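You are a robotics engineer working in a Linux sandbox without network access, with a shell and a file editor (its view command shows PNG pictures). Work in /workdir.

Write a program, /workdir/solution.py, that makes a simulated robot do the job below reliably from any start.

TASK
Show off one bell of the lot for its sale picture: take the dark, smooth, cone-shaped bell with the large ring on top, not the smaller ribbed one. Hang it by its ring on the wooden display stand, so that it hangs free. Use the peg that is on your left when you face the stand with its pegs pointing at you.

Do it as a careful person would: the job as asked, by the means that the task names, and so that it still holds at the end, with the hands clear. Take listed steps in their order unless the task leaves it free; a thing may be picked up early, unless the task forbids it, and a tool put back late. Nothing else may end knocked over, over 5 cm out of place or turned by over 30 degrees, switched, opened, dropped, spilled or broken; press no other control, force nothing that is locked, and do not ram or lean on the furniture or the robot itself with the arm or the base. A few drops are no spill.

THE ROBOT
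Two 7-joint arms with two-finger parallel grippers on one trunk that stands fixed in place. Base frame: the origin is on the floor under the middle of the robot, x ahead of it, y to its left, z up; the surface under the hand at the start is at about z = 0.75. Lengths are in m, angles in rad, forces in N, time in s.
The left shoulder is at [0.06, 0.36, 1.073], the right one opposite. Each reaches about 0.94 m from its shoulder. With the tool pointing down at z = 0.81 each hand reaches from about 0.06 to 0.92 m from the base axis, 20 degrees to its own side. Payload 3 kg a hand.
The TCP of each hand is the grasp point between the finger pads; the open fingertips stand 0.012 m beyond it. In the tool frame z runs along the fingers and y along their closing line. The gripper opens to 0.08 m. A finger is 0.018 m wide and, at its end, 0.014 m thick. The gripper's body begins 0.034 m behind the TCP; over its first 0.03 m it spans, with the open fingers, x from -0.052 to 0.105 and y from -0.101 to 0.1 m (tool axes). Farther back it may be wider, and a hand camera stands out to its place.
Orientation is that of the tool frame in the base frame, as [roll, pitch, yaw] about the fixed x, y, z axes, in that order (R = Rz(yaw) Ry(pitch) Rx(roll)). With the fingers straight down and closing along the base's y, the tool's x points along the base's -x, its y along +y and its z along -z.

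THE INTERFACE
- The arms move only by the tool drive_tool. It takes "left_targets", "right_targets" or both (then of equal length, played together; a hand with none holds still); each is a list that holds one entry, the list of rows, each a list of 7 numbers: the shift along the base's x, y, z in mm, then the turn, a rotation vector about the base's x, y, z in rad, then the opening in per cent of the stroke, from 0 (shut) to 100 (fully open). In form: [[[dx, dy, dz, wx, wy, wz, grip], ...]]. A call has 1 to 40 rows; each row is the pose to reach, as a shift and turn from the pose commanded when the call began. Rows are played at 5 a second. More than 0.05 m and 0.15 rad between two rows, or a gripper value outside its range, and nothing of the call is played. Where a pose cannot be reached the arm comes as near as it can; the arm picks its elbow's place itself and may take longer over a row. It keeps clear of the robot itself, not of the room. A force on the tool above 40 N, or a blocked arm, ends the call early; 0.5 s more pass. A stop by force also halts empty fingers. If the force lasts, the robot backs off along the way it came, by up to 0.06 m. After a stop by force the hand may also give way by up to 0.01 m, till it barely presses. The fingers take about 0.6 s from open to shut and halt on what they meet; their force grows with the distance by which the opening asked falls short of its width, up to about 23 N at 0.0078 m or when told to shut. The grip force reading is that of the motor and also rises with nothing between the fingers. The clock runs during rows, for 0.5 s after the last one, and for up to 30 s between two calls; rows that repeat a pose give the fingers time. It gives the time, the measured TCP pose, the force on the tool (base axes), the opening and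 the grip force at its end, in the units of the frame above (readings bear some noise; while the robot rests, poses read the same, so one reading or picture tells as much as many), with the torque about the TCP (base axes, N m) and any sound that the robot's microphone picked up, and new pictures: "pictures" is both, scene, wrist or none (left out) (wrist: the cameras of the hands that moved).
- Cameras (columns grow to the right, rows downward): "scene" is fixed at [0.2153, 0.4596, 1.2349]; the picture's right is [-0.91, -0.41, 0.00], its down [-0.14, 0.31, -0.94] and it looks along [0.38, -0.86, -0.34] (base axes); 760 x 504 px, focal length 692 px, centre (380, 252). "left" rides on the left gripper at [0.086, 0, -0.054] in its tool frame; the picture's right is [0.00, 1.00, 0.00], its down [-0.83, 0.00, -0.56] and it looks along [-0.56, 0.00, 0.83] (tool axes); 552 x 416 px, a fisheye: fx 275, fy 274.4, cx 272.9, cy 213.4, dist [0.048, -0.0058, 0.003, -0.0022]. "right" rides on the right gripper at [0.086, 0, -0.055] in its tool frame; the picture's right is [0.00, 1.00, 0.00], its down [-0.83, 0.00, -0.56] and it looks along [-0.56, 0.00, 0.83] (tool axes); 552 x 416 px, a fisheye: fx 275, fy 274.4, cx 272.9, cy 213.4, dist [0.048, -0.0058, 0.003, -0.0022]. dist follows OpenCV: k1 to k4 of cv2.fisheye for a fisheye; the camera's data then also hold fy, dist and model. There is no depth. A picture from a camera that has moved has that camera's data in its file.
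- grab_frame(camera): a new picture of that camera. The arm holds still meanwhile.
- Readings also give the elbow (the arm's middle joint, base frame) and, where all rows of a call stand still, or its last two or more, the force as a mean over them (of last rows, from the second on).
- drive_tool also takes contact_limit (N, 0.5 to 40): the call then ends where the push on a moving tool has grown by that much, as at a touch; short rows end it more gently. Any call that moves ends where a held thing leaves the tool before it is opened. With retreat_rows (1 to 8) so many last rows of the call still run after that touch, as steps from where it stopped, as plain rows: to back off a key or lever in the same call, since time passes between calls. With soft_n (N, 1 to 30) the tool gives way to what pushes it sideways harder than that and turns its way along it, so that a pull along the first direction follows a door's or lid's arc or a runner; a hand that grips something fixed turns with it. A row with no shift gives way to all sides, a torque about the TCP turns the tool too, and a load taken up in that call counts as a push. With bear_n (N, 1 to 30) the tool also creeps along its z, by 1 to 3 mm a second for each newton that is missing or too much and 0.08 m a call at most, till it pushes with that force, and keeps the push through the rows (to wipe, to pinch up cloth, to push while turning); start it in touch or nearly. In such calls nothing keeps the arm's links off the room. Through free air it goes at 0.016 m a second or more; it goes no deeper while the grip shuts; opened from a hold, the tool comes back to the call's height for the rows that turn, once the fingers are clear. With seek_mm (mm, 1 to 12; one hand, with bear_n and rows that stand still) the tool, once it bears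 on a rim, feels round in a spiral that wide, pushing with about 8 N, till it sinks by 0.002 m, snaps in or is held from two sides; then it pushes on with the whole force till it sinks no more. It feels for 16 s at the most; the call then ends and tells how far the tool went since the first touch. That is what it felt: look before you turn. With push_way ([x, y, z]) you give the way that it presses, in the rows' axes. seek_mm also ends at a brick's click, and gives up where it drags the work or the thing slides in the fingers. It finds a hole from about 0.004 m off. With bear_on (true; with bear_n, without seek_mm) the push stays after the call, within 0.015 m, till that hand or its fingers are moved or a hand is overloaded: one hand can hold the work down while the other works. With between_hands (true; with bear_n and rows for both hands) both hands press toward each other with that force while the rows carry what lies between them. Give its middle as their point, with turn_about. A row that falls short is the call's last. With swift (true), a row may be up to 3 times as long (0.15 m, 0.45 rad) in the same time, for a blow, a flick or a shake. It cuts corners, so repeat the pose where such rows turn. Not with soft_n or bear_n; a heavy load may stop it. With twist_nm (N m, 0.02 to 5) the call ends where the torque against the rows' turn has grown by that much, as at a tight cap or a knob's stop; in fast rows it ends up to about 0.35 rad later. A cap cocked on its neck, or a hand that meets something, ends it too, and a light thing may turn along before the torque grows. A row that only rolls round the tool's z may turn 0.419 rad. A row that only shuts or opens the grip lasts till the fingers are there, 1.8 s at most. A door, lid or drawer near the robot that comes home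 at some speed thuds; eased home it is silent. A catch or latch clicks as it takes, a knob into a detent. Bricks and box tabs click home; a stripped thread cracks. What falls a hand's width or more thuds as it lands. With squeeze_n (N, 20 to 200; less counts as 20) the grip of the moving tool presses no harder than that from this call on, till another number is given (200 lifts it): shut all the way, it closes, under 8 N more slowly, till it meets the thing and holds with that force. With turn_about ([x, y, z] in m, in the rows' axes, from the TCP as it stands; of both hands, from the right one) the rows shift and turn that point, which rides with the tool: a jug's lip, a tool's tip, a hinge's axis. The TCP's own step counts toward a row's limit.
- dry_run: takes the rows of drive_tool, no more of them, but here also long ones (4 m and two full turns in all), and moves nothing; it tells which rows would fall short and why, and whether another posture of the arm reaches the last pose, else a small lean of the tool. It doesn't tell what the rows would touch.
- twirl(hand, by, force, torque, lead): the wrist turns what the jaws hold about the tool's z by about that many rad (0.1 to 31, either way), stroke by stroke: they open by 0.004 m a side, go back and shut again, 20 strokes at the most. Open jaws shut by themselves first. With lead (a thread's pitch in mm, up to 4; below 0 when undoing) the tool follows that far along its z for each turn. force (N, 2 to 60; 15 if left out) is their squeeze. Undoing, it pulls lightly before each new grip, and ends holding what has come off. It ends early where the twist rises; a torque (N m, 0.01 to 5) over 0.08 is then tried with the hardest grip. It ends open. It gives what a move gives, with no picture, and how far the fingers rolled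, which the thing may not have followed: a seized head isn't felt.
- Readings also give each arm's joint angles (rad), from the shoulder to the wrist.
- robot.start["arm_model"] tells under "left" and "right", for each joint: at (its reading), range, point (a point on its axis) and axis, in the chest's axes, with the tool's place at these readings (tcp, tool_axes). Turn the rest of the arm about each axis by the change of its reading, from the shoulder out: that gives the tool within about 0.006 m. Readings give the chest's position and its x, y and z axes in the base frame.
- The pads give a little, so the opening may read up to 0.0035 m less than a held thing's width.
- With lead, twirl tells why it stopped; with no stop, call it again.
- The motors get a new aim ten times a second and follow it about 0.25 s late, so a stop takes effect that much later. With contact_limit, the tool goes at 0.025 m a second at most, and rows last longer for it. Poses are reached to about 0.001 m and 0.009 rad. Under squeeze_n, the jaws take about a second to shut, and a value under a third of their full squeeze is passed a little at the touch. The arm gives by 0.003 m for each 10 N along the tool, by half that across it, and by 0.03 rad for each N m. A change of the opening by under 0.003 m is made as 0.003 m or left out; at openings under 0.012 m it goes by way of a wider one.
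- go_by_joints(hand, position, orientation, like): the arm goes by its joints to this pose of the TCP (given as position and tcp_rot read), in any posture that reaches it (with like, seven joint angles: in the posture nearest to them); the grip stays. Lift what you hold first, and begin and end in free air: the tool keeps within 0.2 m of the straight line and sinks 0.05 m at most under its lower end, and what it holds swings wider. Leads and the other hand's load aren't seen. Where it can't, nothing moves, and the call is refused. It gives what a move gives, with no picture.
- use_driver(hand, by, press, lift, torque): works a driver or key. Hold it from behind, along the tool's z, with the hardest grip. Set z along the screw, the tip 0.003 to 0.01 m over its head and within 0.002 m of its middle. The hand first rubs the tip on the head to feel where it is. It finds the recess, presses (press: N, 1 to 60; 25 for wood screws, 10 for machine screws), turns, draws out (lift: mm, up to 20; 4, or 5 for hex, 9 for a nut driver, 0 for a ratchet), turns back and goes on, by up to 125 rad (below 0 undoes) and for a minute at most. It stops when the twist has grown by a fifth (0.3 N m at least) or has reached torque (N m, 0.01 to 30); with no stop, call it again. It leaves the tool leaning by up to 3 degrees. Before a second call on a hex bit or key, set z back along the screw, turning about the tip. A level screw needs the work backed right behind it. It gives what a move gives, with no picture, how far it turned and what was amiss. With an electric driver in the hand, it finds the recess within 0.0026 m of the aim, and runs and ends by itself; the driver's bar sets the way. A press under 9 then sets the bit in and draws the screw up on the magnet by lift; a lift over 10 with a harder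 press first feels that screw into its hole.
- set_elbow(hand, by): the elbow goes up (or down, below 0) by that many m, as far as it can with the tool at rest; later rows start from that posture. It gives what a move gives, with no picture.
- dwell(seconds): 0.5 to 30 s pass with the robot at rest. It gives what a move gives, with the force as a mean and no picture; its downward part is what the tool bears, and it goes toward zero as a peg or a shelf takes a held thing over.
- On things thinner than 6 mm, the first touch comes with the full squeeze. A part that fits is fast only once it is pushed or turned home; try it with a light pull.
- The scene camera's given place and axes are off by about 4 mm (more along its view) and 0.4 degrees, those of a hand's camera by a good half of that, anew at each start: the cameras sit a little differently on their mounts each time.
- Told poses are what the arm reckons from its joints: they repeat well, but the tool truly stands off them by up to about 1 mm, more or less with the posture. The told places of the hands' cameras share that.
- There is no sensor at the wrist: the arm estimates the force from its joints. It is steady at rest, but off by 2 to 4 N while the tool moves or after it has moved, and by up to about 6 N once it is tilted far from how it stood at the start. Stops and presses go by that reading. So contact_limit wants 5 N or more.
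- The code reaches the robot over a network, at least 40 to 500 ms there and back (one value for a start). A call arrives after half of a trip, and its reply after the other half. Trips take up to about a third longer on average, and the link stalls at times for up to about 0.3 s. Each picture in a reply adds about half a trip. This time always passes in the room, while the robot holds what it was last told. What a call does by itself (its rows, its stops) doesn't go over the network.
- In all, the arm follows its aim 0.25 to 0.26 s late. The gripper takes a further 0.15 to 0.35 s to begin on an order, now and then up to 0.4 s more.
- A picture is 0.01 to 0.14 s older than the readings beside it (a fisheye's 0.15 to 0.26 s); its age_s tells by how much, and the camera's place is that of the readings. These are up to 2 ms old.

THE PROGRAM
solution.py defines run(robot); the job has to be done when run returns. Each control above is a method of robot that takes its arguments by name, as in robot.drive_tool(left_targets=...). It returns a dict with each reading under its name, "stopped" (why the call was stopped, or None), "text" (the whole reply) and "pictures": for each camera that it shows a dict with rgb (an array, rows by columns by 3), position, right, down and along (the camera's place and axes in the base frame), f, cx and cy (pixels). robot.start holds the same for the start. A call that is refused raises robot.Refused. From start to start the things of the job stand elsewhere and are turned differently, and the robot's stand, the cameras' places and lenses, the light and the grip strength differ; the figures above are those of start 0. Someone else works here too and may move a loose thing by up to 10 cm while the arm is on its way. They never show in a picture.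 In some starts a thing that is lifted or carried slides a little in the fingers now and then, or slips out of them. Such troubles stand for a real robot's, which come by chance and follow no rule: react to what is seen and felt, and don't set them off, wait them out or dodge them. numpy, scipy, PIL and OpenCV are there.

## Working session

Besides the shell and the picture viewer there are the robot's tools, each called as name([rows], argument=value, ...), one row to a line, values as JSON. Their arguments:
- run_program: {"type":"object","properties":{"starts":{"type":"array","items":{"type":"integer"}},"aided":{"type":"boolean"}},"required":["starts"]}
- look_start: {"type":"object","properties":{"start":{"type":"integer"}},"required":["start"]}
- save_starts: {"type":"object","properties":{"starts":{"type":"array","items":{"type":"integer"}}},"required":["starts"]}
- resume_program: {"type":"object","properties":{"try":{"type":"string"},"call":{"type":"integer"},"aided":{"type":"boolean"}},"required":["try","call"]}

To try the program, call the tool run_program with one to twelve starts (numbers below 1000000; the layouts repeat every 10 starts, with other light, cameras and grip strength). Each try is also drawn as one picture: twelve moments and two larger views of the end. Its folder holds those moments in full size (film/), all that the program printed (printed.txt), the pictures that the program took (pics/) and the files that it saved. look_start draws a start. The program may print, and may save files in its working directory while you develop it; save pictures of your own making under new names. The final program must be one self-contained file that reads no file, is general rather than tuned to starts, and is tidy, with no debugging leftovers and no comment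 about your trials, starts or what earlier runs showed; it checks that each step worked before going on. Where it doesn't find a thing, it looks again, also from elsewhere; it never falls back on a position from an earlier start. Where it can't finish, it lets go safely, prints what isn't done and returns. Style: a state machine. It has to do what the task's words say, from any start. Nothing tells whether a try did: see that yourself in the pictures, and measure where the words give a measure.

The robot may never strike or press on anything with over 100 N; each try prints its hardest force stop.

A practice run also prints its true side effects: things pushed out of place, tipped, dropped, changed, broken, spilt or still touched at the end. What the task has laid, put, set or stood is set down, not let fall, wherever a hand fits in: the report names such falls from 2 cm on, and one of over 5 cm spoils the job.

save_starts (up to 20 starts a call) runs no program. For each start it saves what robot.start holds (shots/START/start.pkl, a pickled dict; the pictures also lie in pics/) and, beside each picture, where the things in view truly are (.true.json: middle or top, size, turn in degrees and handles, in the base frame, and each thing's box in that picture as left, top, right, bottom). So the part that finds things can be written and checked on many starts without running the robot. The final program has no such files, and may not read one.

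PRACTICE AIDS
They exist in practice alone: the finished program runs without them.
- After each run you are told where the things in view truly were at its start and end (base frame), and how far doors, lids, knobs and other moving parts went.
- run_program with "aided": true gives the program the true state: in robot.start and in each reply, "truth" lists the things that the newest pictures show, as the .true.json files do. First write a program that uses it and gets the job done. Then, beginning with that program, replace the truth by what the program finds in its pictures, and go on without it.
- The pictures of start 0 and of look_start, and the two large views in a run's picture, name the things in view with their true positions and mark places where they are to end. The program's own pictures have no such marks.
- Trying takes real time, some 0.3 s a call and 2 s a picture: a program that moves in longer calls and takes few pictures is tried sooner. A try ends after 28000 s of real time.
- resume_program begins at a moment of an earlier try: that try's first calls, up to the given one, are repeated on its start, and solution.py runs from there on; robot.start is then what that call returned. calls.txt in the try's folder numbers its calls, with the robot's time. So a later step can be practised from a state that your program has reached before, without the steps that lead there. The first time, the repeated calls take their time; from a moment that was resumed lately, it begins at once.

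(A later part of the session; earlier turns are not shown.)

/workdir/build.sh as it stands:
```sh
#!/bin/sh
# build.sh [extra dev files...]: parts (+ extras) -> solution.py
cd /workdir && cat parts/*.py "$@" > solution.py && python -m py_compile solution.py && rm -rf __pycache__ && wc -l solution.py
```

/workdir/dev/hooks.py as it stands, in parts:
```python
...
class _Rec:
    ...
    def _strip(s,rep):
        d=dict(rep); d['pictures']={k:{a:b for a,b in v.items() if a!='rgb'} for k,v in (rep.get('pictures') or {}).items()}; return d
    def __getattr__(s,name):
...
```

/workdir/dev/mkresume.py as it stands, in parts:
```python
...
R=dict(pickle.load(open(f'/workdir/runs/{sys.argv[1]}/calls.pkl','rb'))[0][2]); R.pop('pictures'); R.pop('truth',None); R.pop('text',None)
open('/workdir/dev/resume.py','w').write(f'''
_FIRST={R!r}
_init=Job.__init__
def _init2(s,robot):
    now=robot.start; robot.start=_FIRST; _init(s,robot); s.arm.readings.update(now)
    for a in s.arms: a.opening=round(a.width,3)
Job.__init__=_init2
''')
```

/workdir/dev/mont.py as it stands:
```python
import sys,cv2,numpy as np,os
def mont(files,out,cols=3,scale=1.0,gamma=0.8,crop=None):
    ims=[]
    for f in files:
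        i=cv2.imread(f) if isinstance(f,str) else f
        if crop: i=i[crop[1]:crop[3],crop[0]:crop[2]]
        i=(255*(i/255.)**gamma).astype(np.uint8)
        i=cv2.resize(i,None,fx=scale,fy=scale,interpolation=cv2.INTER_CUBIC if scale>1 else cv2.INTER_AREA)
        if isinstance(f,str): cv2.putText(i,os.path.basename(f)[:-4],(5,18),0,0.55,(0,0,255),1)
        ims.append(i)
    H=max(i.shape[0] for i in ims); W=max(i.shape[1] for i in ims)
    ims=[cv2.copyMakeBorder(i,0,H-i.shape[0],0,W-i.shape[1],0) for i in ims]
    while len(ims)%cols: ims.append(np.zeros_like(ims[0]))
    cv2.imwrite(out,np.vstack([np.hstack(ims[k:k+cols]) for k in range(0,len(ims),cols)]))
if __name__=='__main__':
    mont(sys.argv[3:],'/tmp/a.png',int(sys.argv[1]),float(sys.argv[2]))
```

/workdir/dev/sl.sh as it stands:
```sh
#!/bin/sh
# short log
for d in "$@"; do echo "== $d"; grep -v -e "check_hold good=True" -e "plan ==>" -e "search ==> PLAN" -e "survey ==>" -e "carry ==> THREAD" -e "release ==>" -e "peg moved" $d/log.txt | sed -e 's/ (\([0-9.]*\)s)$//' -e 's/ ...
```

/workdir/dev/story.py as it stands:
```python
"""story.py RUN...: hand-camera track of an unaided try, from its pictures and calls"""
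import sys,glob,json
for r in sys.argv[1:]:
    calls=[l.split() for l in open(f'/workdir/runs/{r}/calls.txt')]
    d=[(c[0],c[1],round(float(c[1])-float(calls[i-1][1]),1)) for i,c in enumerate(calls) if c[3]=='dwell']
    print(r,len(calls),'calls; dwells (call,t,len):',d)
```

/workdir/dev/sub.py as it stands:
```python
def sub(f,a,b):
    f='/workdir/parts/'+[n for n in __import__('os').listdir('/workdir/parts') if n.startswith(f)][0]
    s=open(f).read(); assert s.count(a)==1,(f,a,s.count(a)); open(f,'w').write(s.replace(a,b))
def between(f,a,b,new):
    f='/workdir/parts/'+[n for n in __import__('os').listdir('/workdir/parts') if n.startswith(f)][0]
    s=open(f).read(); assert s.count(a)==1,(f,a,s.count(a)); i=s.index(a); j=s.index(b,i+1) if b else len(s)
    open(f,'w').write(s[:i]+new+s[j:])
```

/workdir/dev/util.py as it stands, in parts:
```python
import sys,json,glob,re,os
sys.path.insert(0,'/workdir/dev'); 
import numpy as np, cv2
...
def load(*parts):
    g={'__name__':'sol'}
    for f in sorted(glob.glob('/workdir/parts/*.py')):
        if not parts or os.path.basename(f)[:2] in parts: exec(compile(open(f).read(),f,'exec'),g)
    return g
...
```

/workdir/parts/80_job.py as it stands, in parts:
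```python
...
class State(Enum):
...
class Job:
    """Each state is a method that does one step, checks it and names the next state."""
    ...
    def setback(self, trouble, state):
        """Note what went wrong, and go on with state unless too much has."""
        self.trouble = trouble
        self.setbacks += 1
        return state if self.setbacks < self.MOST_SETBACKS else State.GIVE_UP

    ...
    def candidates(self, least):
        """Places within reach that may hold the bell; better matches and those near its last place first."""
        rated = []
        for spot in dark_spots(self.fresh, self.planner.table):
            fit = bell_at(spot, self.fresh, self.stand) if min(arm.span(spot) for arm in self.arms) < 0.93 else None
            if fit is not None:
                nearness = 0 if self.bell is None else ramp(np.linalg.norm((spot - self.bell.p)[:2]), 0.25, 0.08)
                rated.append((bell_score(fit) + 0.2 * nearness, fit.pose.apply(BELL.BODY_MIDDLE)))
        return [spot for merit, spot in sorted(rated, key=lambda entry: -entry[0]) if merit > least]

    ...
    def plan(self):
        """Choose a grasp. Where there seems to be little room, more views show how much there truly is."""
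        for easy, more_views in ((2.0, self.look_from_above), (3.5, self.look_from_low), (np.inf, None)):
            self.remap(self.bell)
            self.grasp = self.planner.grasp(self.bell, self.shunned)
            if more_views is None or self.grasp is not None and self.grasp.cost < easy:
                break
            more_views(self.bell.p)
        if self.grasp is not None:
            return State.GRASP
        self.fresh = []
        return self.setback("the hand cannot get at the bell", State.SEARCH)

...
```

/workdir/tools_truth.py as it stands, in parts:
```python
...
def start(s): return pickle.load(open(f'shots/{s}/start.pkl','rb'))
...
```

```bash
cd /workdir && python - <<'E'
import sys,pickle; sys.path.insert(0,'/workdir/dev')
from sub import *
sub('80','''        """Places within reach that may hold the bell; better matches and those near its last place first."""''',
'''        """Places near enough to inspect that may hold the bell; better matches and those near its last place first."""''')
sub('80','for arm in self.arms) < 0.93 else None','for arm in self.arms) < 1.0 else None')
sub('80','''        return self.setback("the hand cannot get at the bell", State.SEARCH)''','''        return self.setback("it is out of reach or hemmed in by other things", State.SEARCH)''')
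R=dict(pickle.load(open('/workdir/shots/141/start.pkl','rb'))); R.pop('pictures'); R.pop('truth',None); R.pop('text',None)
open('/workdir/dev/resume.py','w').write(f'''
_FIRST={R!r}
_init=Job.__init__
def _init2(s,robot):
    now=robot.start; robot.start=_FIRST; _init(s,robot); s.arm.readings.update(now)
    for a in s.arms: a.opening=round(a.width,3)
Job.__init__=_init2
''')
E
awk 'length>120' parts/*.py; ./build.sh dev/hooks.py dev/trace.py dev/resume.py; sed -n '28,38p' runs/046_start141/calls.txt
```

```text
2010 solution.py
28 58.0 s drive_tool
29 58.2 s grab_frame
30 59.3 s drive_tool
31 60.5 s set_elbow
32 65.1 s drive_tool
33 69.0 s drive_tool
34 71.4 s drive_tool
35 71.5 s grab_frame
36 75.8 s drive_tool
37 77.3 s drive_tool
38 77.4 s grab_frame
```

resume_program(try="046_start141", call=35)

```text
start 141: the program ran to its end; ended at 414 s after 123 calls; force stops 0; side effects: none; picture: runs/048_start141/film.png
truly, at the start (base frame, m): ring top bell middle [0.902, 0.158, 0.774], turned 83.0 degrees; left peg of the display stand top [0.578, -0.152, 0.939], turned 114.0 degrees; display stand middle [0.556, -0.107, 0.849], turned 114.0 degrees; tiny string bell middle [0.613, 0.154, 0.761], turned to 0.1 degrees (shut 0.0, open 360.0); tiny string bell clapper middle [0.6, 0.161, 0.755], turned to 0.1 degrees (shut -26.0, open 26.0); brass turtle middle [0.583, 0.361, 0.757], turned -50.0 degrees; postal scale middle [0.58, -0.43, 0.759], turned -90.0 degrees; small string bell clapper middle [0.728, 0.221, 0.756], turned to -5.7 degrees (shut -28.0, open 28.0); small string bell middle [0.74, 0.215, 0.764], turned to -3.0 degrees (shut 0.0, open 360.0); postal scale tare button middle [0.494, -0.485, 0.769], slid to -0.0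 (shut 0.0, open 0.002); small chain bell clapper middle [0.663, -0.084, 0.753], turned to 0.0 degrees (shut -26.0, open 26.0); small chain bell middle [0.676, -0.081, 0.756], turned to -0.2 degrees (shut 0.0, open 360.0); tiny chain bell middle [0.625, 0.017, 0.756], turned to 0.0 degrees (shut 0.0, open 360.0); large poly bag middle [0.563, 0.494, 0.752]; ball can lid middle [0.729, 0.585, 0.957], turned -55.0 degrees; medium chain bell clapper middle [0.736, -0.105, 0.754], turned to 0.0 degrees (shut -25.0, open 25.0)
truly, at the end (base frame, m): ring top bell middle [0.988, 0.166, 0.774], turned 80.0 degrees; left peg of the display stand top [0.578, -0.152, 0.939], turned 114.0 degrees; postal scale tare button middle [0.494, -0.485, 0.769], slid to -0.0 (shut 0.0, open 0.002); pen middle [0.515, -0.575, 0.755], turned -30.0 degrees; postal scale middle [0.58, -0.43, 0.759], turned -90.0 degrees; large poly bag middle [0.563, 0.494, 0.752]; brass turtle middle [0.583, 0.361, 0.757], turned -50.0 degrees; tennis ball middle [0.73, 0.583, 0.918], turned -90.0 degrees
truly, parts that move: tiny string bell turns from 0 (shut) to 360 (open) degrees: 0.1 at the start, 0.1 to 0.1 on the way, 0.1 at the end; tiny string bell clapper turns from -26 (shut) to 26 (open) degrees: 0.1 at the start, 0.1 to 0.1 on the way, 0.1 at the end; small string bell clapper turns from -28 (shut) to 28 (open) degrees: -5.7 at the start, -5.7 to -5.7 on the way, -5.7 at the end; small string bell turns from 0 (shut) to 360 (open) degrees: -3 at the start, -3 to -3 on the way, -3 at the end; postal scale tare button slides from 0 (shut) to 2 (open) mm: -0 at the start, -0 to -0 on the way, -0 at the end; small chain bell clapper turns from -26 (shut) to 26 (open) degrees: 0 at the start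, 0 to 0 on the way, 0 at the end; small chain bell turns from 0 (shut) to 360 (open) degrees: -0.2 at the start, -0.2 to -0.2 on the way, -0.2 at the end; tiny chain bell turns from 0 (shut) to 360 (open) degrees: 0 at the start, 0 to 0 on the way, 0 at the end
Not done: the bell does not hang on the left peg, because it is out of reach or hemmed in by other things.
```

```bash
cd /workdir && dev/sl.sh runs/048_start141 | grep -v -e propped | cut -c1-130; ./build.sh; awk 'length>120' solution.py | wc -l; cp solution.py dev/good_049.py
```

```text
== runs/048_start141
[18] calibrate left stand [ 555.9 -107.6  750. ] tilt 0 mount [ 2.8  1.2  2.2 -1.2  1.2 -1.2]
[24] inspect spot [0.99  0.166] -> [988.9 165.4 750. ] tilt 1
[24] grasp None
[25] grasp None
[33] grasp None
[33] setback it is out of reach or hemmed in by other things
[48] inspect spot [0.989 0.165] -> [988.2 165.2 750. ] tilt 1
[48] grasp None
[48] grasp None
[55] grasp None
[55] setback it is out of reach or hemmed in by other things
[70] inspect spot [0.989 0.165] -> [987.9 165.2 750. ] tilt 1
[70] grasp None
[70] grasp None
[77] grasp None
[77] setback it is out of reach or hemmed in by other things
[92] inspect spot [0.989 0.165] -> [988.2 165.3 750. ] tilt 1
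[92] grasp None
[92] grasp None
[99] grasp None
[99] setback it is out of reach or hemmed in by other things
[114] inspect spot [0.99  0.165] -> [988.5 165.2 750. ] tilt 1
[114] grasp None
[114] grasp None
[121] grasp None
[121] setback it is out of reach or hemmed in by other things
[123] finish NOT DONE it is out of reach or hemmed in by other things
1926 solution.py
0
```

run_program(starts=[150,151,152,153,154,155,156,157,158,159])

```text
start 150: the program ran to its end; ended at 121 s after 58 calls; force stops 0; side effects: none; picture: runs/049_start150/film.png
truly, at the start (base frame, m): ring top bell middle [0.756, -0.051, 0.774], turned 89.0 degrees; left peg of the display stand top [0.464, -0.335, 0.939], turned 34.0 degrees; ball can lid middle [0.779, 0.485, 0.957], turned -55.0 degrees; tennis ball middle [0.78, 0.483, 0.918], turned -90.0 degrees; brass fish middle [0.619, 0.563, 0.757], turned -70.0 degrees; poly bag with a brass fish middle [0.621, 0.564, 0.755]; postal scale tare button middle [0.544, -0.585, 0.769], slid to -0.0 (shut 0.0, open 0.002); large poly bag middle [0.612, 0.394, 0.752]; display stand middle [0.505, -0.306, 0.849], turned 34.0 degrees; tennis ball can middle [0.779, 0.485, 0.854], turned -55.0 degrees; postal scale middle [0.63, -0.53, 0.759], turned -90.0 degrees; pen middle [0.565, -0.675, 0.755], turned -30.0 degrees; brass turtle middle [0.633, 0.261, 0.757], turned -50.0 degrees; tennis ball middle [0.78, 0.483, 0.786], turned -90.0 degrees; iron frog figurine middle [0.748, 0.39, 0.767], turned -120.0 degrees
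truly, at the end (base frame, m): ring top bell middle [0.464, -0.335, 0.922], turned 39.0 degrees; left peg of the display stand top [0.464, -0.335, 0.939], turned 34.0 degrees; display stand middle [0.505, -0.306, 0.849], turned 34.0 degrees; postal scale tare button middle [0.544, -0.585, 0.769], slid to -0.0 (shut 0.0, open 0.002); large poly bag middle [0.612, 0.394, 0.752]; ball can lid middle [0.779, 0.485, 0.957], turned -55.0 degrees
truly, parts that move: postal scale tare button slides from 0 (shut) to 2 (open) mm: -0 at the start, -0 to -0 on the way, -0 at the end; tiny string bell turns from 0 (shut) to 360 (open) degrees: 0.1 at the start, 0.1 to 0.1 on the way, 0.1 at the end; tiny chain bell turns from 0 (shut) to 360 (open) degrees: 0 at the start, 0 to 0 on the way, 0 at the end; mini cow bell clip jaw turns from 0 (shut) to 32 (open) degrees: -0 at the start, -0 to -0 on the way, -0 at the end; mini cow bell clip turns from -55 (shut) to 55 (open) degrees: -0.6 at the start, -0.6 to -0.6 on the way, -0.6 at the end; mini cow bell clip jaw turns from 0 (shut) to 32 (open) degrees: -0 at the start, -0 to -0 on the way, -0 at the end; mini cow bell clip turns from -55 (shut) to 55 (open) degrees: -0.6 at the start, -0.6 to -0.6 on the way, -0.6 at the end; small chain bell turns from 0 (shut) to 360 (open) degrees: -0.2 at the start, -0.2 to -0.2 on the way, -0.2 at the end
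The bell hangs by its ring on the left peg.

start 151: the program ran to its end; ended at 225 s after 104 calls; force stops 0; side effects: none; picture: runs/049_start151/film.png
truly, at the start (base frame, m): ring top bell middle [0.902, 0.158, 0.774], turned 83.0 degrees; left peg of the display stand top [0.578, -0.152, 0.939], turned 114.0 degrees; display stand middle [0.556, -0.107, 0.849], turned 114.0 degrees; tiny string bell middle [0.613, 0.154, 0.761], turned to 0.1 degrees (shut 0.0, open 360.0); tiny string bell clapper middle [0.6, 0.161, 0.755], turned to 0.1 degrees (shut -26.0, open 26.0); small string bell middle [0.74, 0.215, 0.764], turned to -3.0 degrees (shut 0.0, open 360.0); small string bell clapper middle [0.728, 0.221, 0.756], turned to -5.7 degrees (shut -28.0, open 28.0); totem pole bell middle [0.817, 0.099, 0.802], turned -69.0 degrees; postal scale middle [0.58, -0.43, 0.759], turned -90.0 degrees; mini cow bell clip jaw middle [0.754, 0.001, 0.793], turned to -0.0 degrees (shut 0.0, open 32.0); tiny chain bell middle [0.625, 0.017, 0.756], turned to 0.0 degrees (shut 0.0, open 360.0); mini cow bell clip middle [0.759, 0.002, 0.787], turned to -0.6 degrees (shut -55.0, open 55.0); ribbed bell middle [0.755, 0.047, 0.766], turned -42.0 degrees; postal scale tare button middle [0.494, -0.485, 0.769], slid to -0.0 (shut 0.0, open 0.002); small chain bell clapper middle [0.663, -0.084, 0.753], turned to 0.0 degrees (shut -26.0, open 26.0); brass turtle middle [0.583, 0.361, 0.757], turned -50.0 degrees
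truly, at the end (base frame, m): ring top bell middle [0.578, -0.152, 0.922], turned 113.0 degrees; left peg of the display stand top [0.578, -0.152, 0.939], turned 114.0 degrees; postal scale tare button middle [0.494, -0.485, 0.769], slid to -0.0 (shut 0.0, open 0.002); pen middle [0.515, -0.575, 0.755], turned -30.0 degrees; postal scale middle [0.58, -0.43, 0.759], turned -90.0 degrees; large poly bag middle [0.563, 0.494, 0.752]; brass turtle middle [0.583, 0.361, 0.757], turned -50.0 degrees; tennis ball middle [0.73, 0.583, 0.918], turned -90.0 degrees
truly, parts that move: tiny string bell turns from 0 (shut) to 360 (open) degrees: 0.1 at the start, 0.1 to 0.1 on the way, 0.1 at the end; tiny string bell clapper turns from -26 (shut) to 26 (open) degrees: 0.1 at the start, 0.1 to 0.1 on the way, 0.1 at the end; small string bell turns from 0 (shut) to 360 (open) degrees: -3 at the start, -3 to -3 on the way, -3 at the end; small string bell clapper turns from -28 (shut) to 28 (open) degrees: -5.7 at the start, -5.7 to -5.7 on the way, -5.7 at the end; mini cow bell clip jaw turns from 0 (shut) to 32 (open) degrees: -0 at the start, -0 to -0 on the way, -0 at the end; tiny chain bell turns from 0 (shut) to 360 (open) degrees: 0 at the start, 0 to 0 on the way, 0 at the end; mini cow bell clip turns from -55 (shut) to 55 (open) degrees: -0.6 at the start, -0.6 to -0.6 on the way, -0.6 at the end; postal scale tare button slides from 0 (shut) to 2 (open) mm: -0 at the start, -0 to -0 on the way, -0 at the end
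The bell hangs by its ring on the left peg.

start 152: the program ran to its end; ended at 255 s after 111 calls; force stops 0; side effects: none; picture: runs/049_start152/film.png
truly, at the start (base frame, m): ring top bell middle [0.743, 0.054, 0.774], turned 94.0 degrees; left peg of the display stand top [0.434, -0.011, 0.939], turned 47.0 degrees; display stand middle [0.467, 0.027, 0.849], turned 47.0 degrees; tiny string bell middle [0.613, 0.104, 0.761], turned to 0.1 degrees (shut 0.0, open 360.0); brass turtle middle [0.583, 0.311, 0.757], turned -50.0 degrees; tiny chain bell middle [0.625, -0.033, 0.756], turned to 0.0 degrees (shut 0.0, open 360.0); small string bell middle [0.74, 0.165, 0.764], turned to -3.0 degrees (shut 0.0, open 360.0); small chain bell clapper middle [0.663, -0.134, 0.753], turned to 0.0 degrees (shut -26.0, open 26.0); small chain bell middle [0.676, -0.131, 0.756], turned to -0.2 degrees (shut 0.0, open 360.0); medium chain bell clapper middle [0.736, -0.155, 0.754], turned to 0.0 degrees (shut -25.0, open 25.0); medium chain bell middle [0.75, -0.153, 0.757], turned to -1.3 degrees (shut 0.0, open 360.0); mini cow bell clip jaw middle [0.772, -0.086, 0.793], turned to -0.0 degrees (shut 0.0, open 32.0); makeup brush middle [0.74, -0.37, 0.766], turned -10.0 degrees; bead chain middle [0.792, -0.227, 0.758], turned -90.0 degrees; large chain bell middle [0.783, -0.176, 0.759], turned to 0.3 degrees (shut 0.0, open 360.0); mini cow bell clip jaw middle [0.754, -0.049, 0.793], turned to -0.0 degrees (shut 0.0, open 32.0)
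truly, at the end (base frame, m): ring top bell middle [0.433, -0.01, 0.922], turned 52.0 degrees; left peg of the display stand top [0.434, -0.011, 0.939], turned 47.0 degrees; postal scale tare button middle [0.494, -0.535, 0.769], slid to -0.0 (shut 0.0, open 0.002); ball can lid middle [0.729, 0.535, 0.957], turned -55.0 degrees; large poly bag middle [0.563, 0.444, 0.752]; postal scale middle [0.58, -0.48, 0.759], turned -90.0 degrees; pen middle [0.515, -0.625, 0.755], turned -30.0 degrees; tennis ball middle [0.73, 0.533, 0.918], turned -90.0 degrees; brass turtle middle [0.583, 0.311, 0.757], turned -50.0 degrees
truly, parts that move: tiny string bell turns from 0 (shut) to 360 (open) degrees: 0.1 at the start, 0.1 to 0.1 on the way, 0.1 at the end; tiny chain bell turns from 0 (shut) to 360 (open) degrees: 0 at the start, 0 to 0 on the way, 0 at the end; small string bell turns from 0 (shut) to 360 (open) degrees: -3 at the start, -3 to -3 on the way, -3 at the end; small chain bell clapper turns from -26 (shut) to 26 (open) degrees: 0 at the start, 0 to 0 on the way, 0 at the end; small chain bell turns from 0 (shut) to 360 (open) degrees: -0.2 at the start, -0.2 to -0.2 on the way, -0.2 at the end; medium chain bell clapper turns from -25 (shut) to 25 (open) degrees: 0 at the start, 0 to 0 on the way, 0 at the end; medium chain bell turns from 0 (shut) to 360 (open) degrees: -1.3 at the start, -1.3 to -1.3 on the way, -1.3 at the end; mini cow bell clip jaw turns from 0 (shut) to 32 (open) degrees: -0 at the start, -0 to -0 on the way, -0 at the end
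The bell hangs by its ring on the left peg.

start 153: the program ran to its end; ended at 884 s after 339 calls; force stops 0; side effects: none; picture: runs/049_start153/film.png
truly, at the start (base frame, m): ring top bell middle [0.843, 0.142, 0.774], turned 69.0 degrees; left peg of the display stand top [0.504, 0.054, 0.939], turned -24.0 degrees; small chain bell middle [0.676, -0.131, 0.756], turned to -0.2 degrees (shut 0.0, open 360.0); mini cow bell clip jaw middle [0.772, -0.086, 0.793], turned to -0.0 degrees (shut 0.0, open 32.0); mini cow bell clip jaw middle [0.754, -0.049, 0.793], turned to -0.0 degrees (shut 0.0, open 32.0); mini cow bell clip middle [0.777, -0.085, 0.787], turned to -0.6 degrees (shut -55.0, open 55.0); mini cow bell clip middle [0.759, -0.048, 0.787], turned to -0.6 degrees (shut -55.0, open 55.0); medium chain bell middle [0.75, -0.153, 0.757], turned to -1.3 degrees (shut 0.0, open 360.0); large chain bell middle [0.783, -0.176, 0.759], turned to 0.3 degrees (shut 0.0, open 360.0); tiny chain bell middle [0.625, -0.033, 0.756], turned to 0.0 degrees (shut 0.0, open 360.0); flower handle bell middle [0.819, -0.118, 0.804], turned -86.0 degrees; mini cow bell middle [0.775, -0.085, 0.762], turned -83.0 degrees; bead chain middle [0.792, -0.227, 0.758], turned -90.0 degrees; mini cow bell middle [0.757, -0.049, 0.762], turned -81.0 degrees; display stand middle [0.55, 0.035, 0.849], turned -24.0 degrees; ball can lid middle [0.729, 0.535, 0.957], turned -55.0 degrees
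truly, at the end (base frame, m): ring top bell middle [0.504, 0.055, 0.922], turned -24.0 degrees; left peg of the display stand top [0.504, 0.054, 0.939], turned -24.0 degrees; large poly bag middle [0.563, 0.444, 0.752]
truly, parts that move: small chain bell turns from 0 (shut) to 360 (open) degrees: -0.2 at the start, -0.2 to -0.2 on the way, -0.2 at the end; mini cow bell clip jaw turns from 0 (shut) to 32 (open) degrees: -0 at the start, -0 to -0 on the way, -0 at the end; mini cow bell clip jaw turns from 0 (shut) to 32 (open) degrees: -0 at the start, -0 to -0 on the way, -0 at the end; mini cow bell clip turns from -55 (shut) to 55 (open) degrees: -0.6 at the start, -0.6 to -0.6 on the way, -0.6 at the end; mini cow bell clip turns from -55 (shut) to 55 (open) degrees: -0.6 at the start, -0.6 to -0.6 on the way, -0.6 at the end; medium chain bell turns from 0 (shut) to 360 (open) degrees: -1.3 at the start, -1.3 to -1.3 on the way, -1.3 at the end; large chain bell turns from 0 (shut) to 360 (open) degrees: 0.3 at the start, 0.3 to 0.3 on the way, 0.3 at the end; tiny chain bell turns from 0 (shut) to 360 (open) degrees: 0 at the start, 0 to 0 on the way, 0 at the end
The bell hangs by its ring on the left peg.

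start 154: the program ran to its end; ended at 201 s after 93 calls; force stops 0; side effects: none; picture: runs/049_start154/film.png
truly, at the start (base frame, m): ring top bell middle [0.895, 0.129, 0.774], turned -90.0 degrees; left peg of the display stand top [0.45, 0.034, 0.939], turned 41.0 degrees; ball can lid middle [0.729, 0.535, 0.957], turned -55.0 degrees; brass turtle middle [0.583, 0.311, 0.757], turned -50.0 degrees; display stand middle [0.487, 0.068, 0.849], turned 41.0 degrees; tennis ball middle [0.73, 0.533, 0.918], turned -90.0 degrees; tiny string bell middle [0.613, 0.105, 0.761], turned to 0.1 degrees (shut 0.0, open 360.0); small chain bell middle [0.676, -0.131, 0.756], turned to -0.2 degrees (shut 0.0, open 360.0); tiny chain bell middle [0.625, -0.033, 0.756], turned to 0.0 degrees (shut 0.0, open 360.0); small string bell middle [0.74, 0.165, 0.764], turned to -3.0 degrees (shut 0.0, open 360.0); large poly bag middle [0.562, 0.444, 0.752]; iron frog figurine middle [0.698, 0.44, 0.767], turned -120.0 degrees; mini cow bell clip jaw middle [0.754, -0.049, 0.793], turned to -0.0 degrees (shut 0.0, open 32.0); mini cow bell clip jaw middle [0.772, -0.086, 0.793], turned to -0.0 degrees (shut 0.0, open 32.0); medium chain bell middle [0.75, -0.153, 0.757], turned to -1.3 degrees (shut 0.0, open 360.0); tennis ball can middle [0.729, 0.535, 0.854], turned -55.0 degrees
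truly, at the end (base frame, m): ring top bell middle [0.45, 0.035, 0.922], turned 35.0 degrees; left peg of the display stand top [0.45, 0.034, 0.939], turned 41.0 degrees; postal scale tare button middle [0.494, -0.535, 0.769], slid to -0.0 (shut 0.0, open 0.002); ball can lid middle [0.729, 0.535, 0.957], turned -55.0 degrees; large poly bag middle [0.562, 0.444, 0.752]; postal scale middle [0.58, -0.48, 0.759], turned -90.0 degrees; tennis ball middle [0.73, 0.533, 0.918], turned -90.0 degrees; pen middle [0.515, -0.625, 0.755], turned -30.0 degrees; brass turtle middle [0.583, 0.311, 0.757], turned -50.0 degrees
truly, parts that move: tiny string bell turns from 0 (shut) to 360 (open) degrees: 0.1 at the start, 0.1 to 0.1 on the way, 0.1 at the end; small chain bell turns from 0 (shut) to 360 (open) degrees: -0.2 at the start, -0.2 to -0.2 on the way, -0.2 at the end; tiny chain bell turns from 0 (shut) to 360 (open) degrees: 0 at the start, 0 to 0 on the way, 0 at the end; small string bell turns from 0 (shut) to 360 (open) degrees: -3 at the start, -3 to -3 on the way, -3 at the end; mini cow bell clip jaw turns from 0 (shut) to 32 (open) degrees: -0 at the start, -0 to -0 on the way, -0 at the end; mini cow bell clip jaw turns from 0 (shut) to 32 (open) degrees: -0 at the start, -0 to -0 on the way, -0 at the end; medium chain bell turns from 0 (shut) to 360 (open) degrees: -1.3 at the start, -1.3 to -1.3 on the way, -1.3 at the end; mini cow bell clip turns from -55 (shut) to 55 (open) degrees: -0.6 at the start, -0.6 to -0.6 on the way, -0.6 at the end
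The bell hangs by its ring on the left peg.

start 155: the program ran to its end; ended at 122 s after 55 calls; force stops 0; side effects: none; picture: runs/049_start155/film.png
truly, at the start (base frame, m): ring top bell middle [0.867, -0.264, 0.774], turned -130.0 degrees; left peg of the display stand top [0.461, 0.012, 0.939], turned -7.0 degrees; display stand middle [0.511, 0.007, 0.849], turned -7.0 degrees; tiny string bell middle [0.613, 0.055, 0.761], turned to 0.1 degrees (shut 0.0, open 360.0); brass turtle middle [0.583, 0.261, 0.757], turned -50.0 degrees; small string bell middle [0.74, 0.115, 0.764], turned to -3.0 degrees (shut 0.0, open 360.0); tiny chain bell middle [0.625, -0.083, 0.756], turned to 0.0 degrees (shut 0.0, open 360.0); ball can lid middle [0.729, 0.485, 0.957], turned -55.0 degrees; totem pole bell middle [0.817, -0.001, 0.802], turned -69.0 degrees; large poly bag middle [0.562, 0.394, 0.752]; ribbed bell middle [0.755, -0.053, 0.766], turned -42.0 degrees; tennis ball middle [0.73, 0.483, 0.918], turned -90.0 degrees; mini cow bell clip jaw middle [0.754, -0.099, 0.793], turned to -0.0 degrees (shut 0.0, open 32.0); iron frog figurine middle [0.698, 0.39, 0.767], turned -120.0 degrees; mini cow bell clip middle [0.759, -0.098, 0.787], turned to -0.6 degrees (shut -55.0, open 55.0); medium string bell middle [0.856, 0.158, 0.765], turned to -0.1 degrees (shut 0.0, open 360.0)
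truly, at the end (base frame, m): ring top bell middle [0.461, 0.013, 0.922], turned 174.0 degrees; left peg of the display stand top [0.461, 0.012, 0.939], turned -7.0 degrees; postal scale tare button middle [0.494, -0.585, 0.769], slid to -0.0 (shut 0.0, open 0.002); ball can lid middle [0.729, 0.485, 0.957], turned -55.0 degrees; large poly bag middle [0.562, 0.394, 0.752]; tennis ball middle [0.73, 0.483, 0.918], turned -90.0 degrees; postal scale middle [0.58, -0.53, 0.759], turned -90.0 degrees; brass fish middle [0.569, 0.563, 0.757], turned -70.0 degrees; poly bag with a brass fish middle [0.571, 0.564, 0.755]
truly, parts that move: tiny string bell turns from 0 (shut) to 360 (open) degrees: 0.1 at the start, 0.1 to 0.1 on the way, 0.1 at the end; small string bell turns from 0 (shut) to 360 (open) degrees: -3 at the start, -3 to -3 on the way, -3 at the end; tiny chain bell turns from 0 (shut) to 360 (open) degrees: 0 at the start, 0 to 0 on the way, 0 at the end; mini cow bell clip jaw turns from 0 (shut) to 32 (open) degrees: -0 at the start, -0 to -0 on the way, -0 at the end; mini cow bell clip turns from -55 (shut) to 55 (open) degrees: -0.6 at the start, -0.6 to -0.6 on the way, -0.6 at the end; medium string bell turns from 0 (shut) to 360 (open) degrees: -0.1 at the start, -0.1 to -0.1 on the way, -0.1 at the end; postal scale tare button slides from 0 (shut) to 2 (open) mm: -0 at the start, -0 to -0 on the way, -0 at the end; mini cow bell clip jaw turns from 0 (shut) to 32 (open) degrees: -0 at the start, -0 to -0 on the way, -0 at the end
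The bell hangs by its ring on the left peg.

start 156: the program ran to its end; ended at 109 s after 48 calls; force stops 0; side effects: none; picture: runs/049_start156/film.png
truly, at the start (base frame, m): ring top bell middle [0.77, 0.202, 0.774], turned -93.0 degrees; left peg of the display stand top [0.429, -0.057, 0.939], turned -43.0 degrees; ball can lid middle [0.729, 0.535, 0.957], turned -55.0 degrees; display stand middle [0.467, -0.09, 0.849], turned -43.0 degrees; tennis ball middle [0.73, 0.533, 0.918], turned -90.0 degrees; small string bell middle [0.74, 0.165, 0.764], turned to -3.0 degrees (shut 0.0, open 360.0); small string bell clapper middle [0.727, 0.171, 0.756], turned to -5.7 degrees (shut -28.0, open 28.0); brass turtle middle [0.583, 0.311, 0.757], turned -50.0 degrees; tiny string bell middle [0.613, 0.104, 0.761], turned to 0.1 degrees (shut 0.0, open 360.0); tiny string bell clapper middle [0.6, 0.111, 0.755], turned to 0.1 degrees (shut -26.0, open 26.0); totem pole bell middle [0.817, 0.049, 0.802], turned -69.0 degrees; medium string bell middle [0.856, 0.208, 0.765], turned to -0.1 degrees (shut 0.0, open 360.0); bamboo lid middle [0.933, 0.445, 0.892], turned -80.0 degrees; iron frog figurine middle [0.698, 0.44, 0.767], turned -120.0 degrees; tennis ball can middle [0.729, 0.535, 0.854], turned -55.0 degrees; iron horse figurine middle [0.807, 0.449, 0.792], turned -78.0 degrees
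truly, at the end (base frame, m): ring top bell middle [0.431, -0.055, 0.921], turned -42.0 degrees; left peg of the display stand top [0.429, -0.057, 0.939], turned -43.0 degrees; postal scale tare button middle [0.494, -0.535, 0.769], slid to -0.0 (shut 0.0, open 0.002); ball can lid middle [0.729, 0.535, 0.957], turned -55.0 degrees; large poly bag middle [0.563, 0.444, 0.752]; postal scale middle [0.58, -0.48, 0.759], turned -90.0 degrees; tennis ball middle [0.73, 0.533, 0.918], turned -90.0 degrees; pen middle [0.515, -0.625, 0.755], turned -30.0 degrees; brass turtle middle [0.583, 0.311, 0.757], turned -50.0 degrees
truly, parts that move: small string bell turns from 0 (shut) to 360 (open) degrees: -3 at the start, -3 to -3 on the way, -3 at the end; small string bell clapper turns from -28 (shut) to 28 (open) degrees: -5.7 at the start, -5.7 to -5.7 on the way, -5.7 at the end; tiny string bell turns from 0 (shut) to 360 (open) degrees: 0.1 at the start, 0.1 to 0.1 on the way, 0.1 at the end; tiny string bell clapper turns from -26 (shut) to 26 (open) degrees: 0.1 at the start, 0.1 to 0.1 on the way, 0.1 at the end; medium string bell turns from 0 (shut) to 360 (open) degrees: -0.1 at the start, -0.1 to -0.1 on the way, -0.1 at the end; small chain bell turns from 0 (shut) to 360 (open) degrees: -0.2 at the start, -0.2 to -0.2 on the way, -0.2 at the end; tiny chain bell turns from 0 (shut) to 360 (open) degrees: 0 at the start, 0 to 0 on the way, 0 at the end; postal scale tare button slides from 0 (shut) to 2 (open) mm: -0 at the start, -0 to -0 on the way, -0 at the end
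The bell hangs by its ring on the left peg.

start 157: the program ran to its end; ended at 160 s after 70 calls; force stops 0; side effects: none; picture: runs/049_start157/film.png
truly, at the start (base frame, m): ring top bell middle [0.843, 0.061, 0.774], turned 98.0 degrees; left peg of the display stand top [0.623, -0.074, 0.939], turned 104.0 degrees; postal scale tare button middle [0.644, -0.285, 0.769], slid to -0.0 (shut 0.0, open 0.002); pen middle [0.665, -0.375, 0.755], turned -30.0 degrees; postal scale middle [0.73, -0.23, 0.759], turned -90.0 degrees; display stand middle [0.609, -0.026, 0.849], turned 104.0 degrees; packing card middle [0.68, -0.51, 0.75], turned -93.0 degrees; tiny chain bell middle [0.775, 0.217, 0.756], turned to 0.0 degrees (shut 0.0, open 360.0); tiny string bell middle [0.763, 0.354, 0.761], turned to 0.1 degrees (shut 0.0, open 360.0); polishing cloth middle [0.818, -0.438, 0.751], its own corners [[0.74, -0.364, 0.751], [0.746, -0.511, 0.753], [0.893, -0.509, 0.753], [0.887, -0.362, 0.751]], 100% lying open
truly, at the end (base frame, m): ring top bell middle [0.621, -0.075, 0.922], turned -78.0 degrees; left peg of the display stand top [0.623, -0.074, 0.939], turned 104.0 degrees
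truly, parts that move: postal scale tare button slides from 0 (shut) to 2 (open) mm: -0 at the start, -0 to -0 on the way, -0 at the end; tiny chain bell turns from 0 (shut) to 360 (open) degrees: 0 at the start, 0 to 0 on the way, 0 at the end; tiny string bell turns from 0 (shut) to 360 (open) degrees: 0.1 at the start, 0.1 to 0.1 on the way, 0.1 at the end; small chain bell turns from 0 (shut) to 360 (open) degrees: -0.2 at the start, -0.2 to -0.2 on the way, -0.2 at the end; medium chain bell clapper turns from -25 (shut) to 25 (open) degrees: 0 at the start, 0 to 0 on the way, 0 at the end; medium chain bell turns from 0 (shut) to 360 (open) degrees: -1.3 at the start, -1.3 to -1.3 on the way, -1.3 at the end; mini cow bell clip jaw turns from 0 (shut) to 32 (open) degrees: -0 at the start, -0 to -0 on the way, -0 at the end; large chain bell turns from 0 (shut) to 360 (open) degrees: 0.3 at the start, 0.3 to 0.3 on the way, 0.3 at the end
The bell hangs by its ring on the left peg.

start 158: the program ran to its end; ended at 100 s after 48 calls; force stops 0; side effects: none; picture: runs/049_start158/film.png
truly, at the start (base frame, m): ring top bell middle [0.701, 0.081, 0.774], turned -123.0 degrees; left peg of the display stand top [0.545, -0.069, 0.939], turned -107.0 degrees; brass turtle middle [0.583, 0.361, 0.757], turned -50.0 degrees; ball can lid middle [0.729, 0.585, 0.957], turned -55.0 degrees; display stand middle [0.532, -0.117, 0.849], turned -107.0 degrees; small string bell middle [0.74, 0.215, 0.764], turned to -3.0 degrees (shut 0.0, open 360.0); postal scale middle [0.58, -0.43, 0.759], turned -90.0 degrees; small string bell clapper middle [0.727, 0.222, 0.756], turned to -5.7 degrees (shut -28.0, open 28.0); tennis ball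 middle [0.73, 0.583, 0.918], turned -90.0 degrees; tiny string bell middle [0.613, 0.155, 0.761], turned to 0.1 degrees (shut 0.0, open 360.0); tiny string bell clapper middle [0.6, 0.161, 0.755], turned to 0.1 degrees (shut -26.0, open 26.0); iron frog figurine middle [0.698, 0.49, 0.767], turned -120.0 degrees; postal scale tare button middle [0.494, -0.485, 0.769], slid to -0.0 (shut 0.0, open 0.002); makeup brush middle [0.74, -0.32, 0.766], turned -10.0 degrees; large poly bag middle [0.562, 0.494, 0.752]; tennis ball can middle [0.729, 0.585, 0.854], turned -55.0 degrees
truly, at the end (base frame, m): ring top bell middle [0.546, -0.069, 0.922], turned -110.0 degrees; left peg of the display stand top [0.545, -0.069, 0.939], turned -107.0 degrees; postal scale tare button middle [0.494, -0.485, 0.769], slid to -0.0 (shut 0.0, open 0.002); pen middle [0.515, -0.575, 0.755], turned -30.0 degrees; large poly bag middle [0.562, 0.494, 0.752]; postal scale middle [0.58, -0.43, 0.759], turned -90.0 degrees; brass turtle middle [0.583, 0.361, 0.757], turned -50.0 degrees; tennis ball middle [0.73, 0.583, 0.918], turned -90.0 degrees
truly, parts that move: small string bell turns from 0 (shut) to 360 (open) degrees: -3 at the start, -3 to -3 on the way, -3 at the end; small string bell clapper turns from -28 (shut) to 28 (open) degrees: -5.7 at the start, -5.7 to -5.7 on the way, -5.7 at the end; tiny string bell turns from 0 (shut) to 360 (open) degrees: 0.1 at the start, 0.1 to 0.1 on the way, 0.1 at the end; tiny string bell clapper turns from -26 (shut) to 26 (open) degrees: 0.1 at the start, 0.1 to 0.1 on the way, 0.1 at the end; postal scale tare button slides from 0 (shut) to 2 (open) mm: -0 at the start, -0 to -0 on the way, -0 at the end; small chain bell clapper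 turns from -26 (shut) to 26 (open) degrees: 0 at the start, 0 to 0 on the way, 0 at the end; small chain bell turns from 0 (shut) to 360 (open) degrees: -0.2 at the start, -0.2 to -0.2 on the way, -0.2 at the end; medium chain bell clapper turns from -25 (shut) to 25 (open) degrees: 0 at the start, 0 to 0 on the way, 0 at the end
The bell hangs by its ring on the left peg.

start 159: the program ran to its end; ended at 108 s after 48 calls; force stops 0; side effects: none; picture: runs/049_start159/film.png
truly, at the start (base frame, m): ring top bell middle [0.784, 0.141, 0.774], turned 107.0 degrees; left peg of the display stand top [0.587, 0.045, 0.939], turned -115.0 degrees; brass turtle middle [0.583, 0.311, 0.757], turned -50.0 degrees; ball can lid middle [0.729, 0.535, 0.957], turned -55.0 degrees; tennis ball middle [0.73, 0.533, 0.918], turned -90.0 degrees; large poly bag middle [0.563, 0.444, 0.752]; display stand middle [0.567, -0.001, 0.849], turned -115.0 degrees; iron frog figurine middle [0.698, 0.44, 0.767], turned -120.0 degrees; tennis ball can middle [0.729, 0.535, 0.854], turned -55.0 degrees; tiny string bell middle [0.613, 0.104, 0.761], turned to 0.1 degrees (shut 0.0, open 360.0); tiny chain bell middle [0.625, -0.033, 0.756], turned to 0.0 degrees (shut 0.0, open 360.0); small string bell middle [0.74, 0.165, 0.764], turned to -2.9 degrees (shut 0.0, open 360.0); tennis ball middle [0.73, 0.533, 0.786], turned -90.0 degrees; iron horse figurine middle [0.807, 0.449, 0.792], turned -78.0 degrees; small chain bell middle [0.676, -0.131, 0.756], turned to -0.2 degrees (shut 0.0, open 360.0); mini cow bell clip jaw middle [0.754, -0.049, 0.793], turned to -0.0 degrees (shut 0.0, open 32.0)
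truly, at the end (base frame, m): ring top bell middle [0.589, 0.045, 0.922], turned 63.0 degrees; left peg of the display stand top [0.587, 0.045, 0.939], turned -115.0 degrees; postal scale tare button middle [0.494, -0.535, 0.769], slid to -0.0 (shut 0.0, open 0.002); ball can lid middle [0.729, 0.535, 0.957], turned -55.0 degrees; large poly bag middle [0.563, 0.444, 0.752]; postal scale middle [0.58, -0.48, 0.759], turned -90.0 degrees; pen middle [0.515, -0.625, 0.755], turned -30.0 degrees; tennis ball middle [0.73, 0.533, 0.918], turned -90.0 degrees; brass turtle middle [0.583, 0.311, 0.757], turned -50.0 degrees
truly, parts that move: tiny string bell turns from 0 (shut) to 360 (open) degrees: 0.1 at the start, 0.1 to 0.1 on the way, 0.1 at the end; tiny chain bell turns from 0 (shut) to 360 (open) degrees: 0 at the start, 0 to 0 on the way, 0 at the end; small string bell turns from 0 (shut) to 360 (open) degrees: -2.9 at the start, -2.9 to -2.1 on the way, -2.1 at the end; small chain bell turns from 0 (shut) to 360 (open) degrees: -0.2 at the start, -0.2 to -0.2 on the way, -0.2 at the end; mini cow bell clip jaw turns from 0 (shut) to 32 (open) degrees: -0 at the start, -0 to -0 on the way, -0 at the end; mini cow bell clip jaw turns from 0 (shut) to 32 (open) degrees: -0 at the start, -0 to -0 on the way, -0 at the end; mini cow bell clip turns from -55 (shut) to 55 (open) degrees: -0.6 at the start, -0.6 to -0.6 on the way, -0.6 at the end; mini cow bell clip jaw turns from 0 (shut) to 32 (open) degrees: -0 at the start, -0 to -0 on the way, -0 at the end
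The bell hangs by its ring on the left peg.
```

```bash
cd /workdir && cmp solution.py runs/049_start150/solution.py && cmp solution.py dev/good_049.py && echo "solution.py = file that ran"; python dev/story.py $(cd runs; ls -d 049_start*) | cut -c1-260; python - <<'E'
import glob,sys,cv2,numpy as np,os
sys.path.insert(0,'/workdir/dev')
from mont import mont
fs=[]
key=lambda f:int(os.path.basename(f).split('_')[0])
for d in sorted(glob.glob('/workdir/runs/049_start*')):
    f=sorted(glob.glob(d+'/pics/*.png'),key=key)[-1]; i=cv2.imread(f)[110:390,130:420].copy(); cv2.putText(i,d[-3:],(5,22),0,.7,(0,0,255),2); fs.append(i)
mont(fs,'/tmp/a.png',5,1.1,0.7)
E
```

```text
solution.py = file that ran
049_start150 58 calls; dwells (call,t,len): [('55', '114.7', 2.6)]
049_start151 104 calls; dwells (call,t,len): [('101', '217.7', 2.7)]
049_start152 111 calls; dwells (call,t,len): [('41', '86.8', 1.5), ('108', '248.2', 2.6)]
049_start153 339 calls; dwells (call,t,len): [('46', '106.2', 1.8), ('80', '201.9', 1.7), ('82', '207.1', 2.8), ('119', '307.4', 1.8), ('188', '494.9', 1.8), ('214', '567.9', 1.7), ('337', '880.7', 2.7)]
049_start154 93 calls; dwells (call,t,len): [('89', '190.8', 2.5)]
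049_start155 55 calls; dwells (call,t,len): [('53', '118.4', 2.7)]
049_start156 48 calls; dwells (call,t,len): [('46', '105.0', 2.7)]
049_start157 70 calls; dwells (call,t,len): [('67', '151.4', 2.7)]
049_start158 48 calls; dwells (call,t,len): [('46', '95.5', 2.7)]
049_start159 48 calls; dwells (call,t,len): [('46', '103.7', 2.8)]
```

View /tmp/a.png

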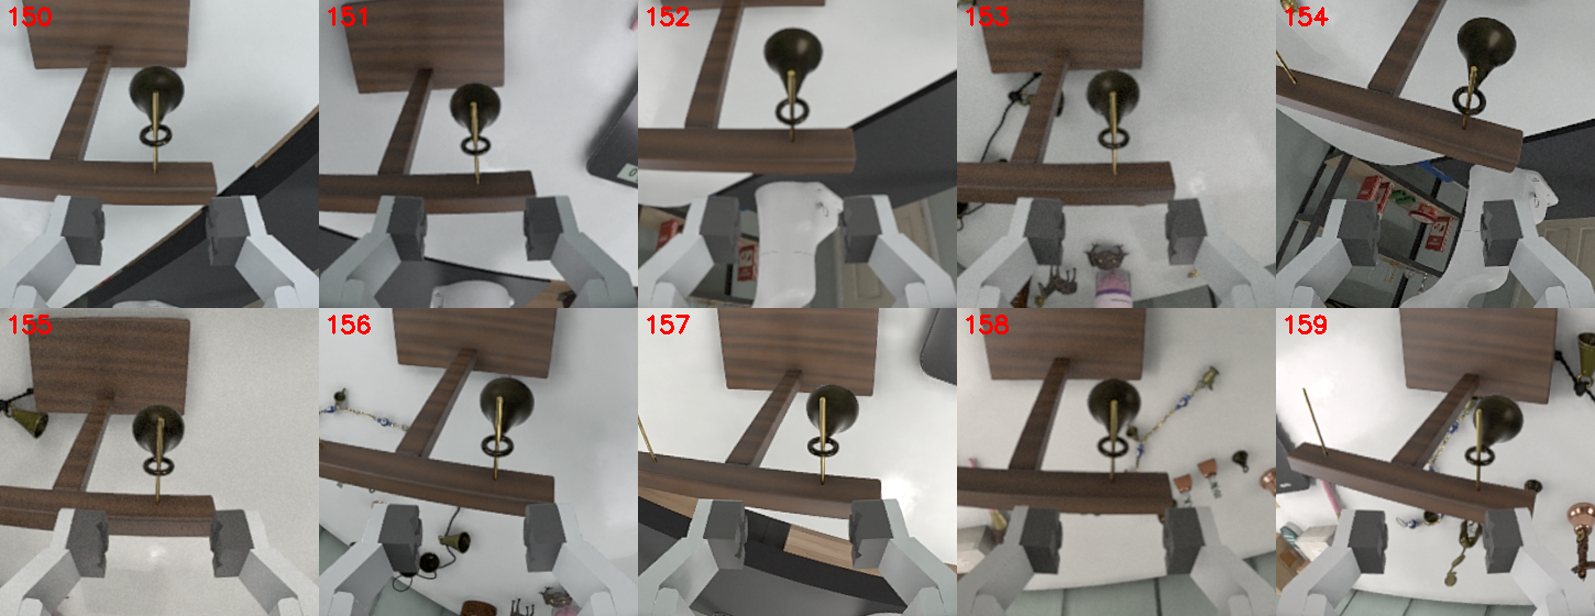

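```bash
cd /workdir; cmp solution.py dev/good_049.py && echo same; ls runs | tail -15; for s in 152 153; do echo "=== $s"; ls runs/049_start$s; cat runs/049_start$s/printed.txt | head -40; done
```

```text
same
046_start146
046_start147
046_start148
046_start149
048_start141
049_start150
049_start151
049_start152
049_start153
049_start154
049_start155
049_start156
049_start157
049_start158
049_start159
=== 152
calls.txt
film
film.png
pics
printed.txt
solution.py
The bell hangs by its ring on the left peg.
=== 153
calls.txt
film
film.png
pics
printed.txt
solution.py
The bell hangs by its ring on the left peg.
```

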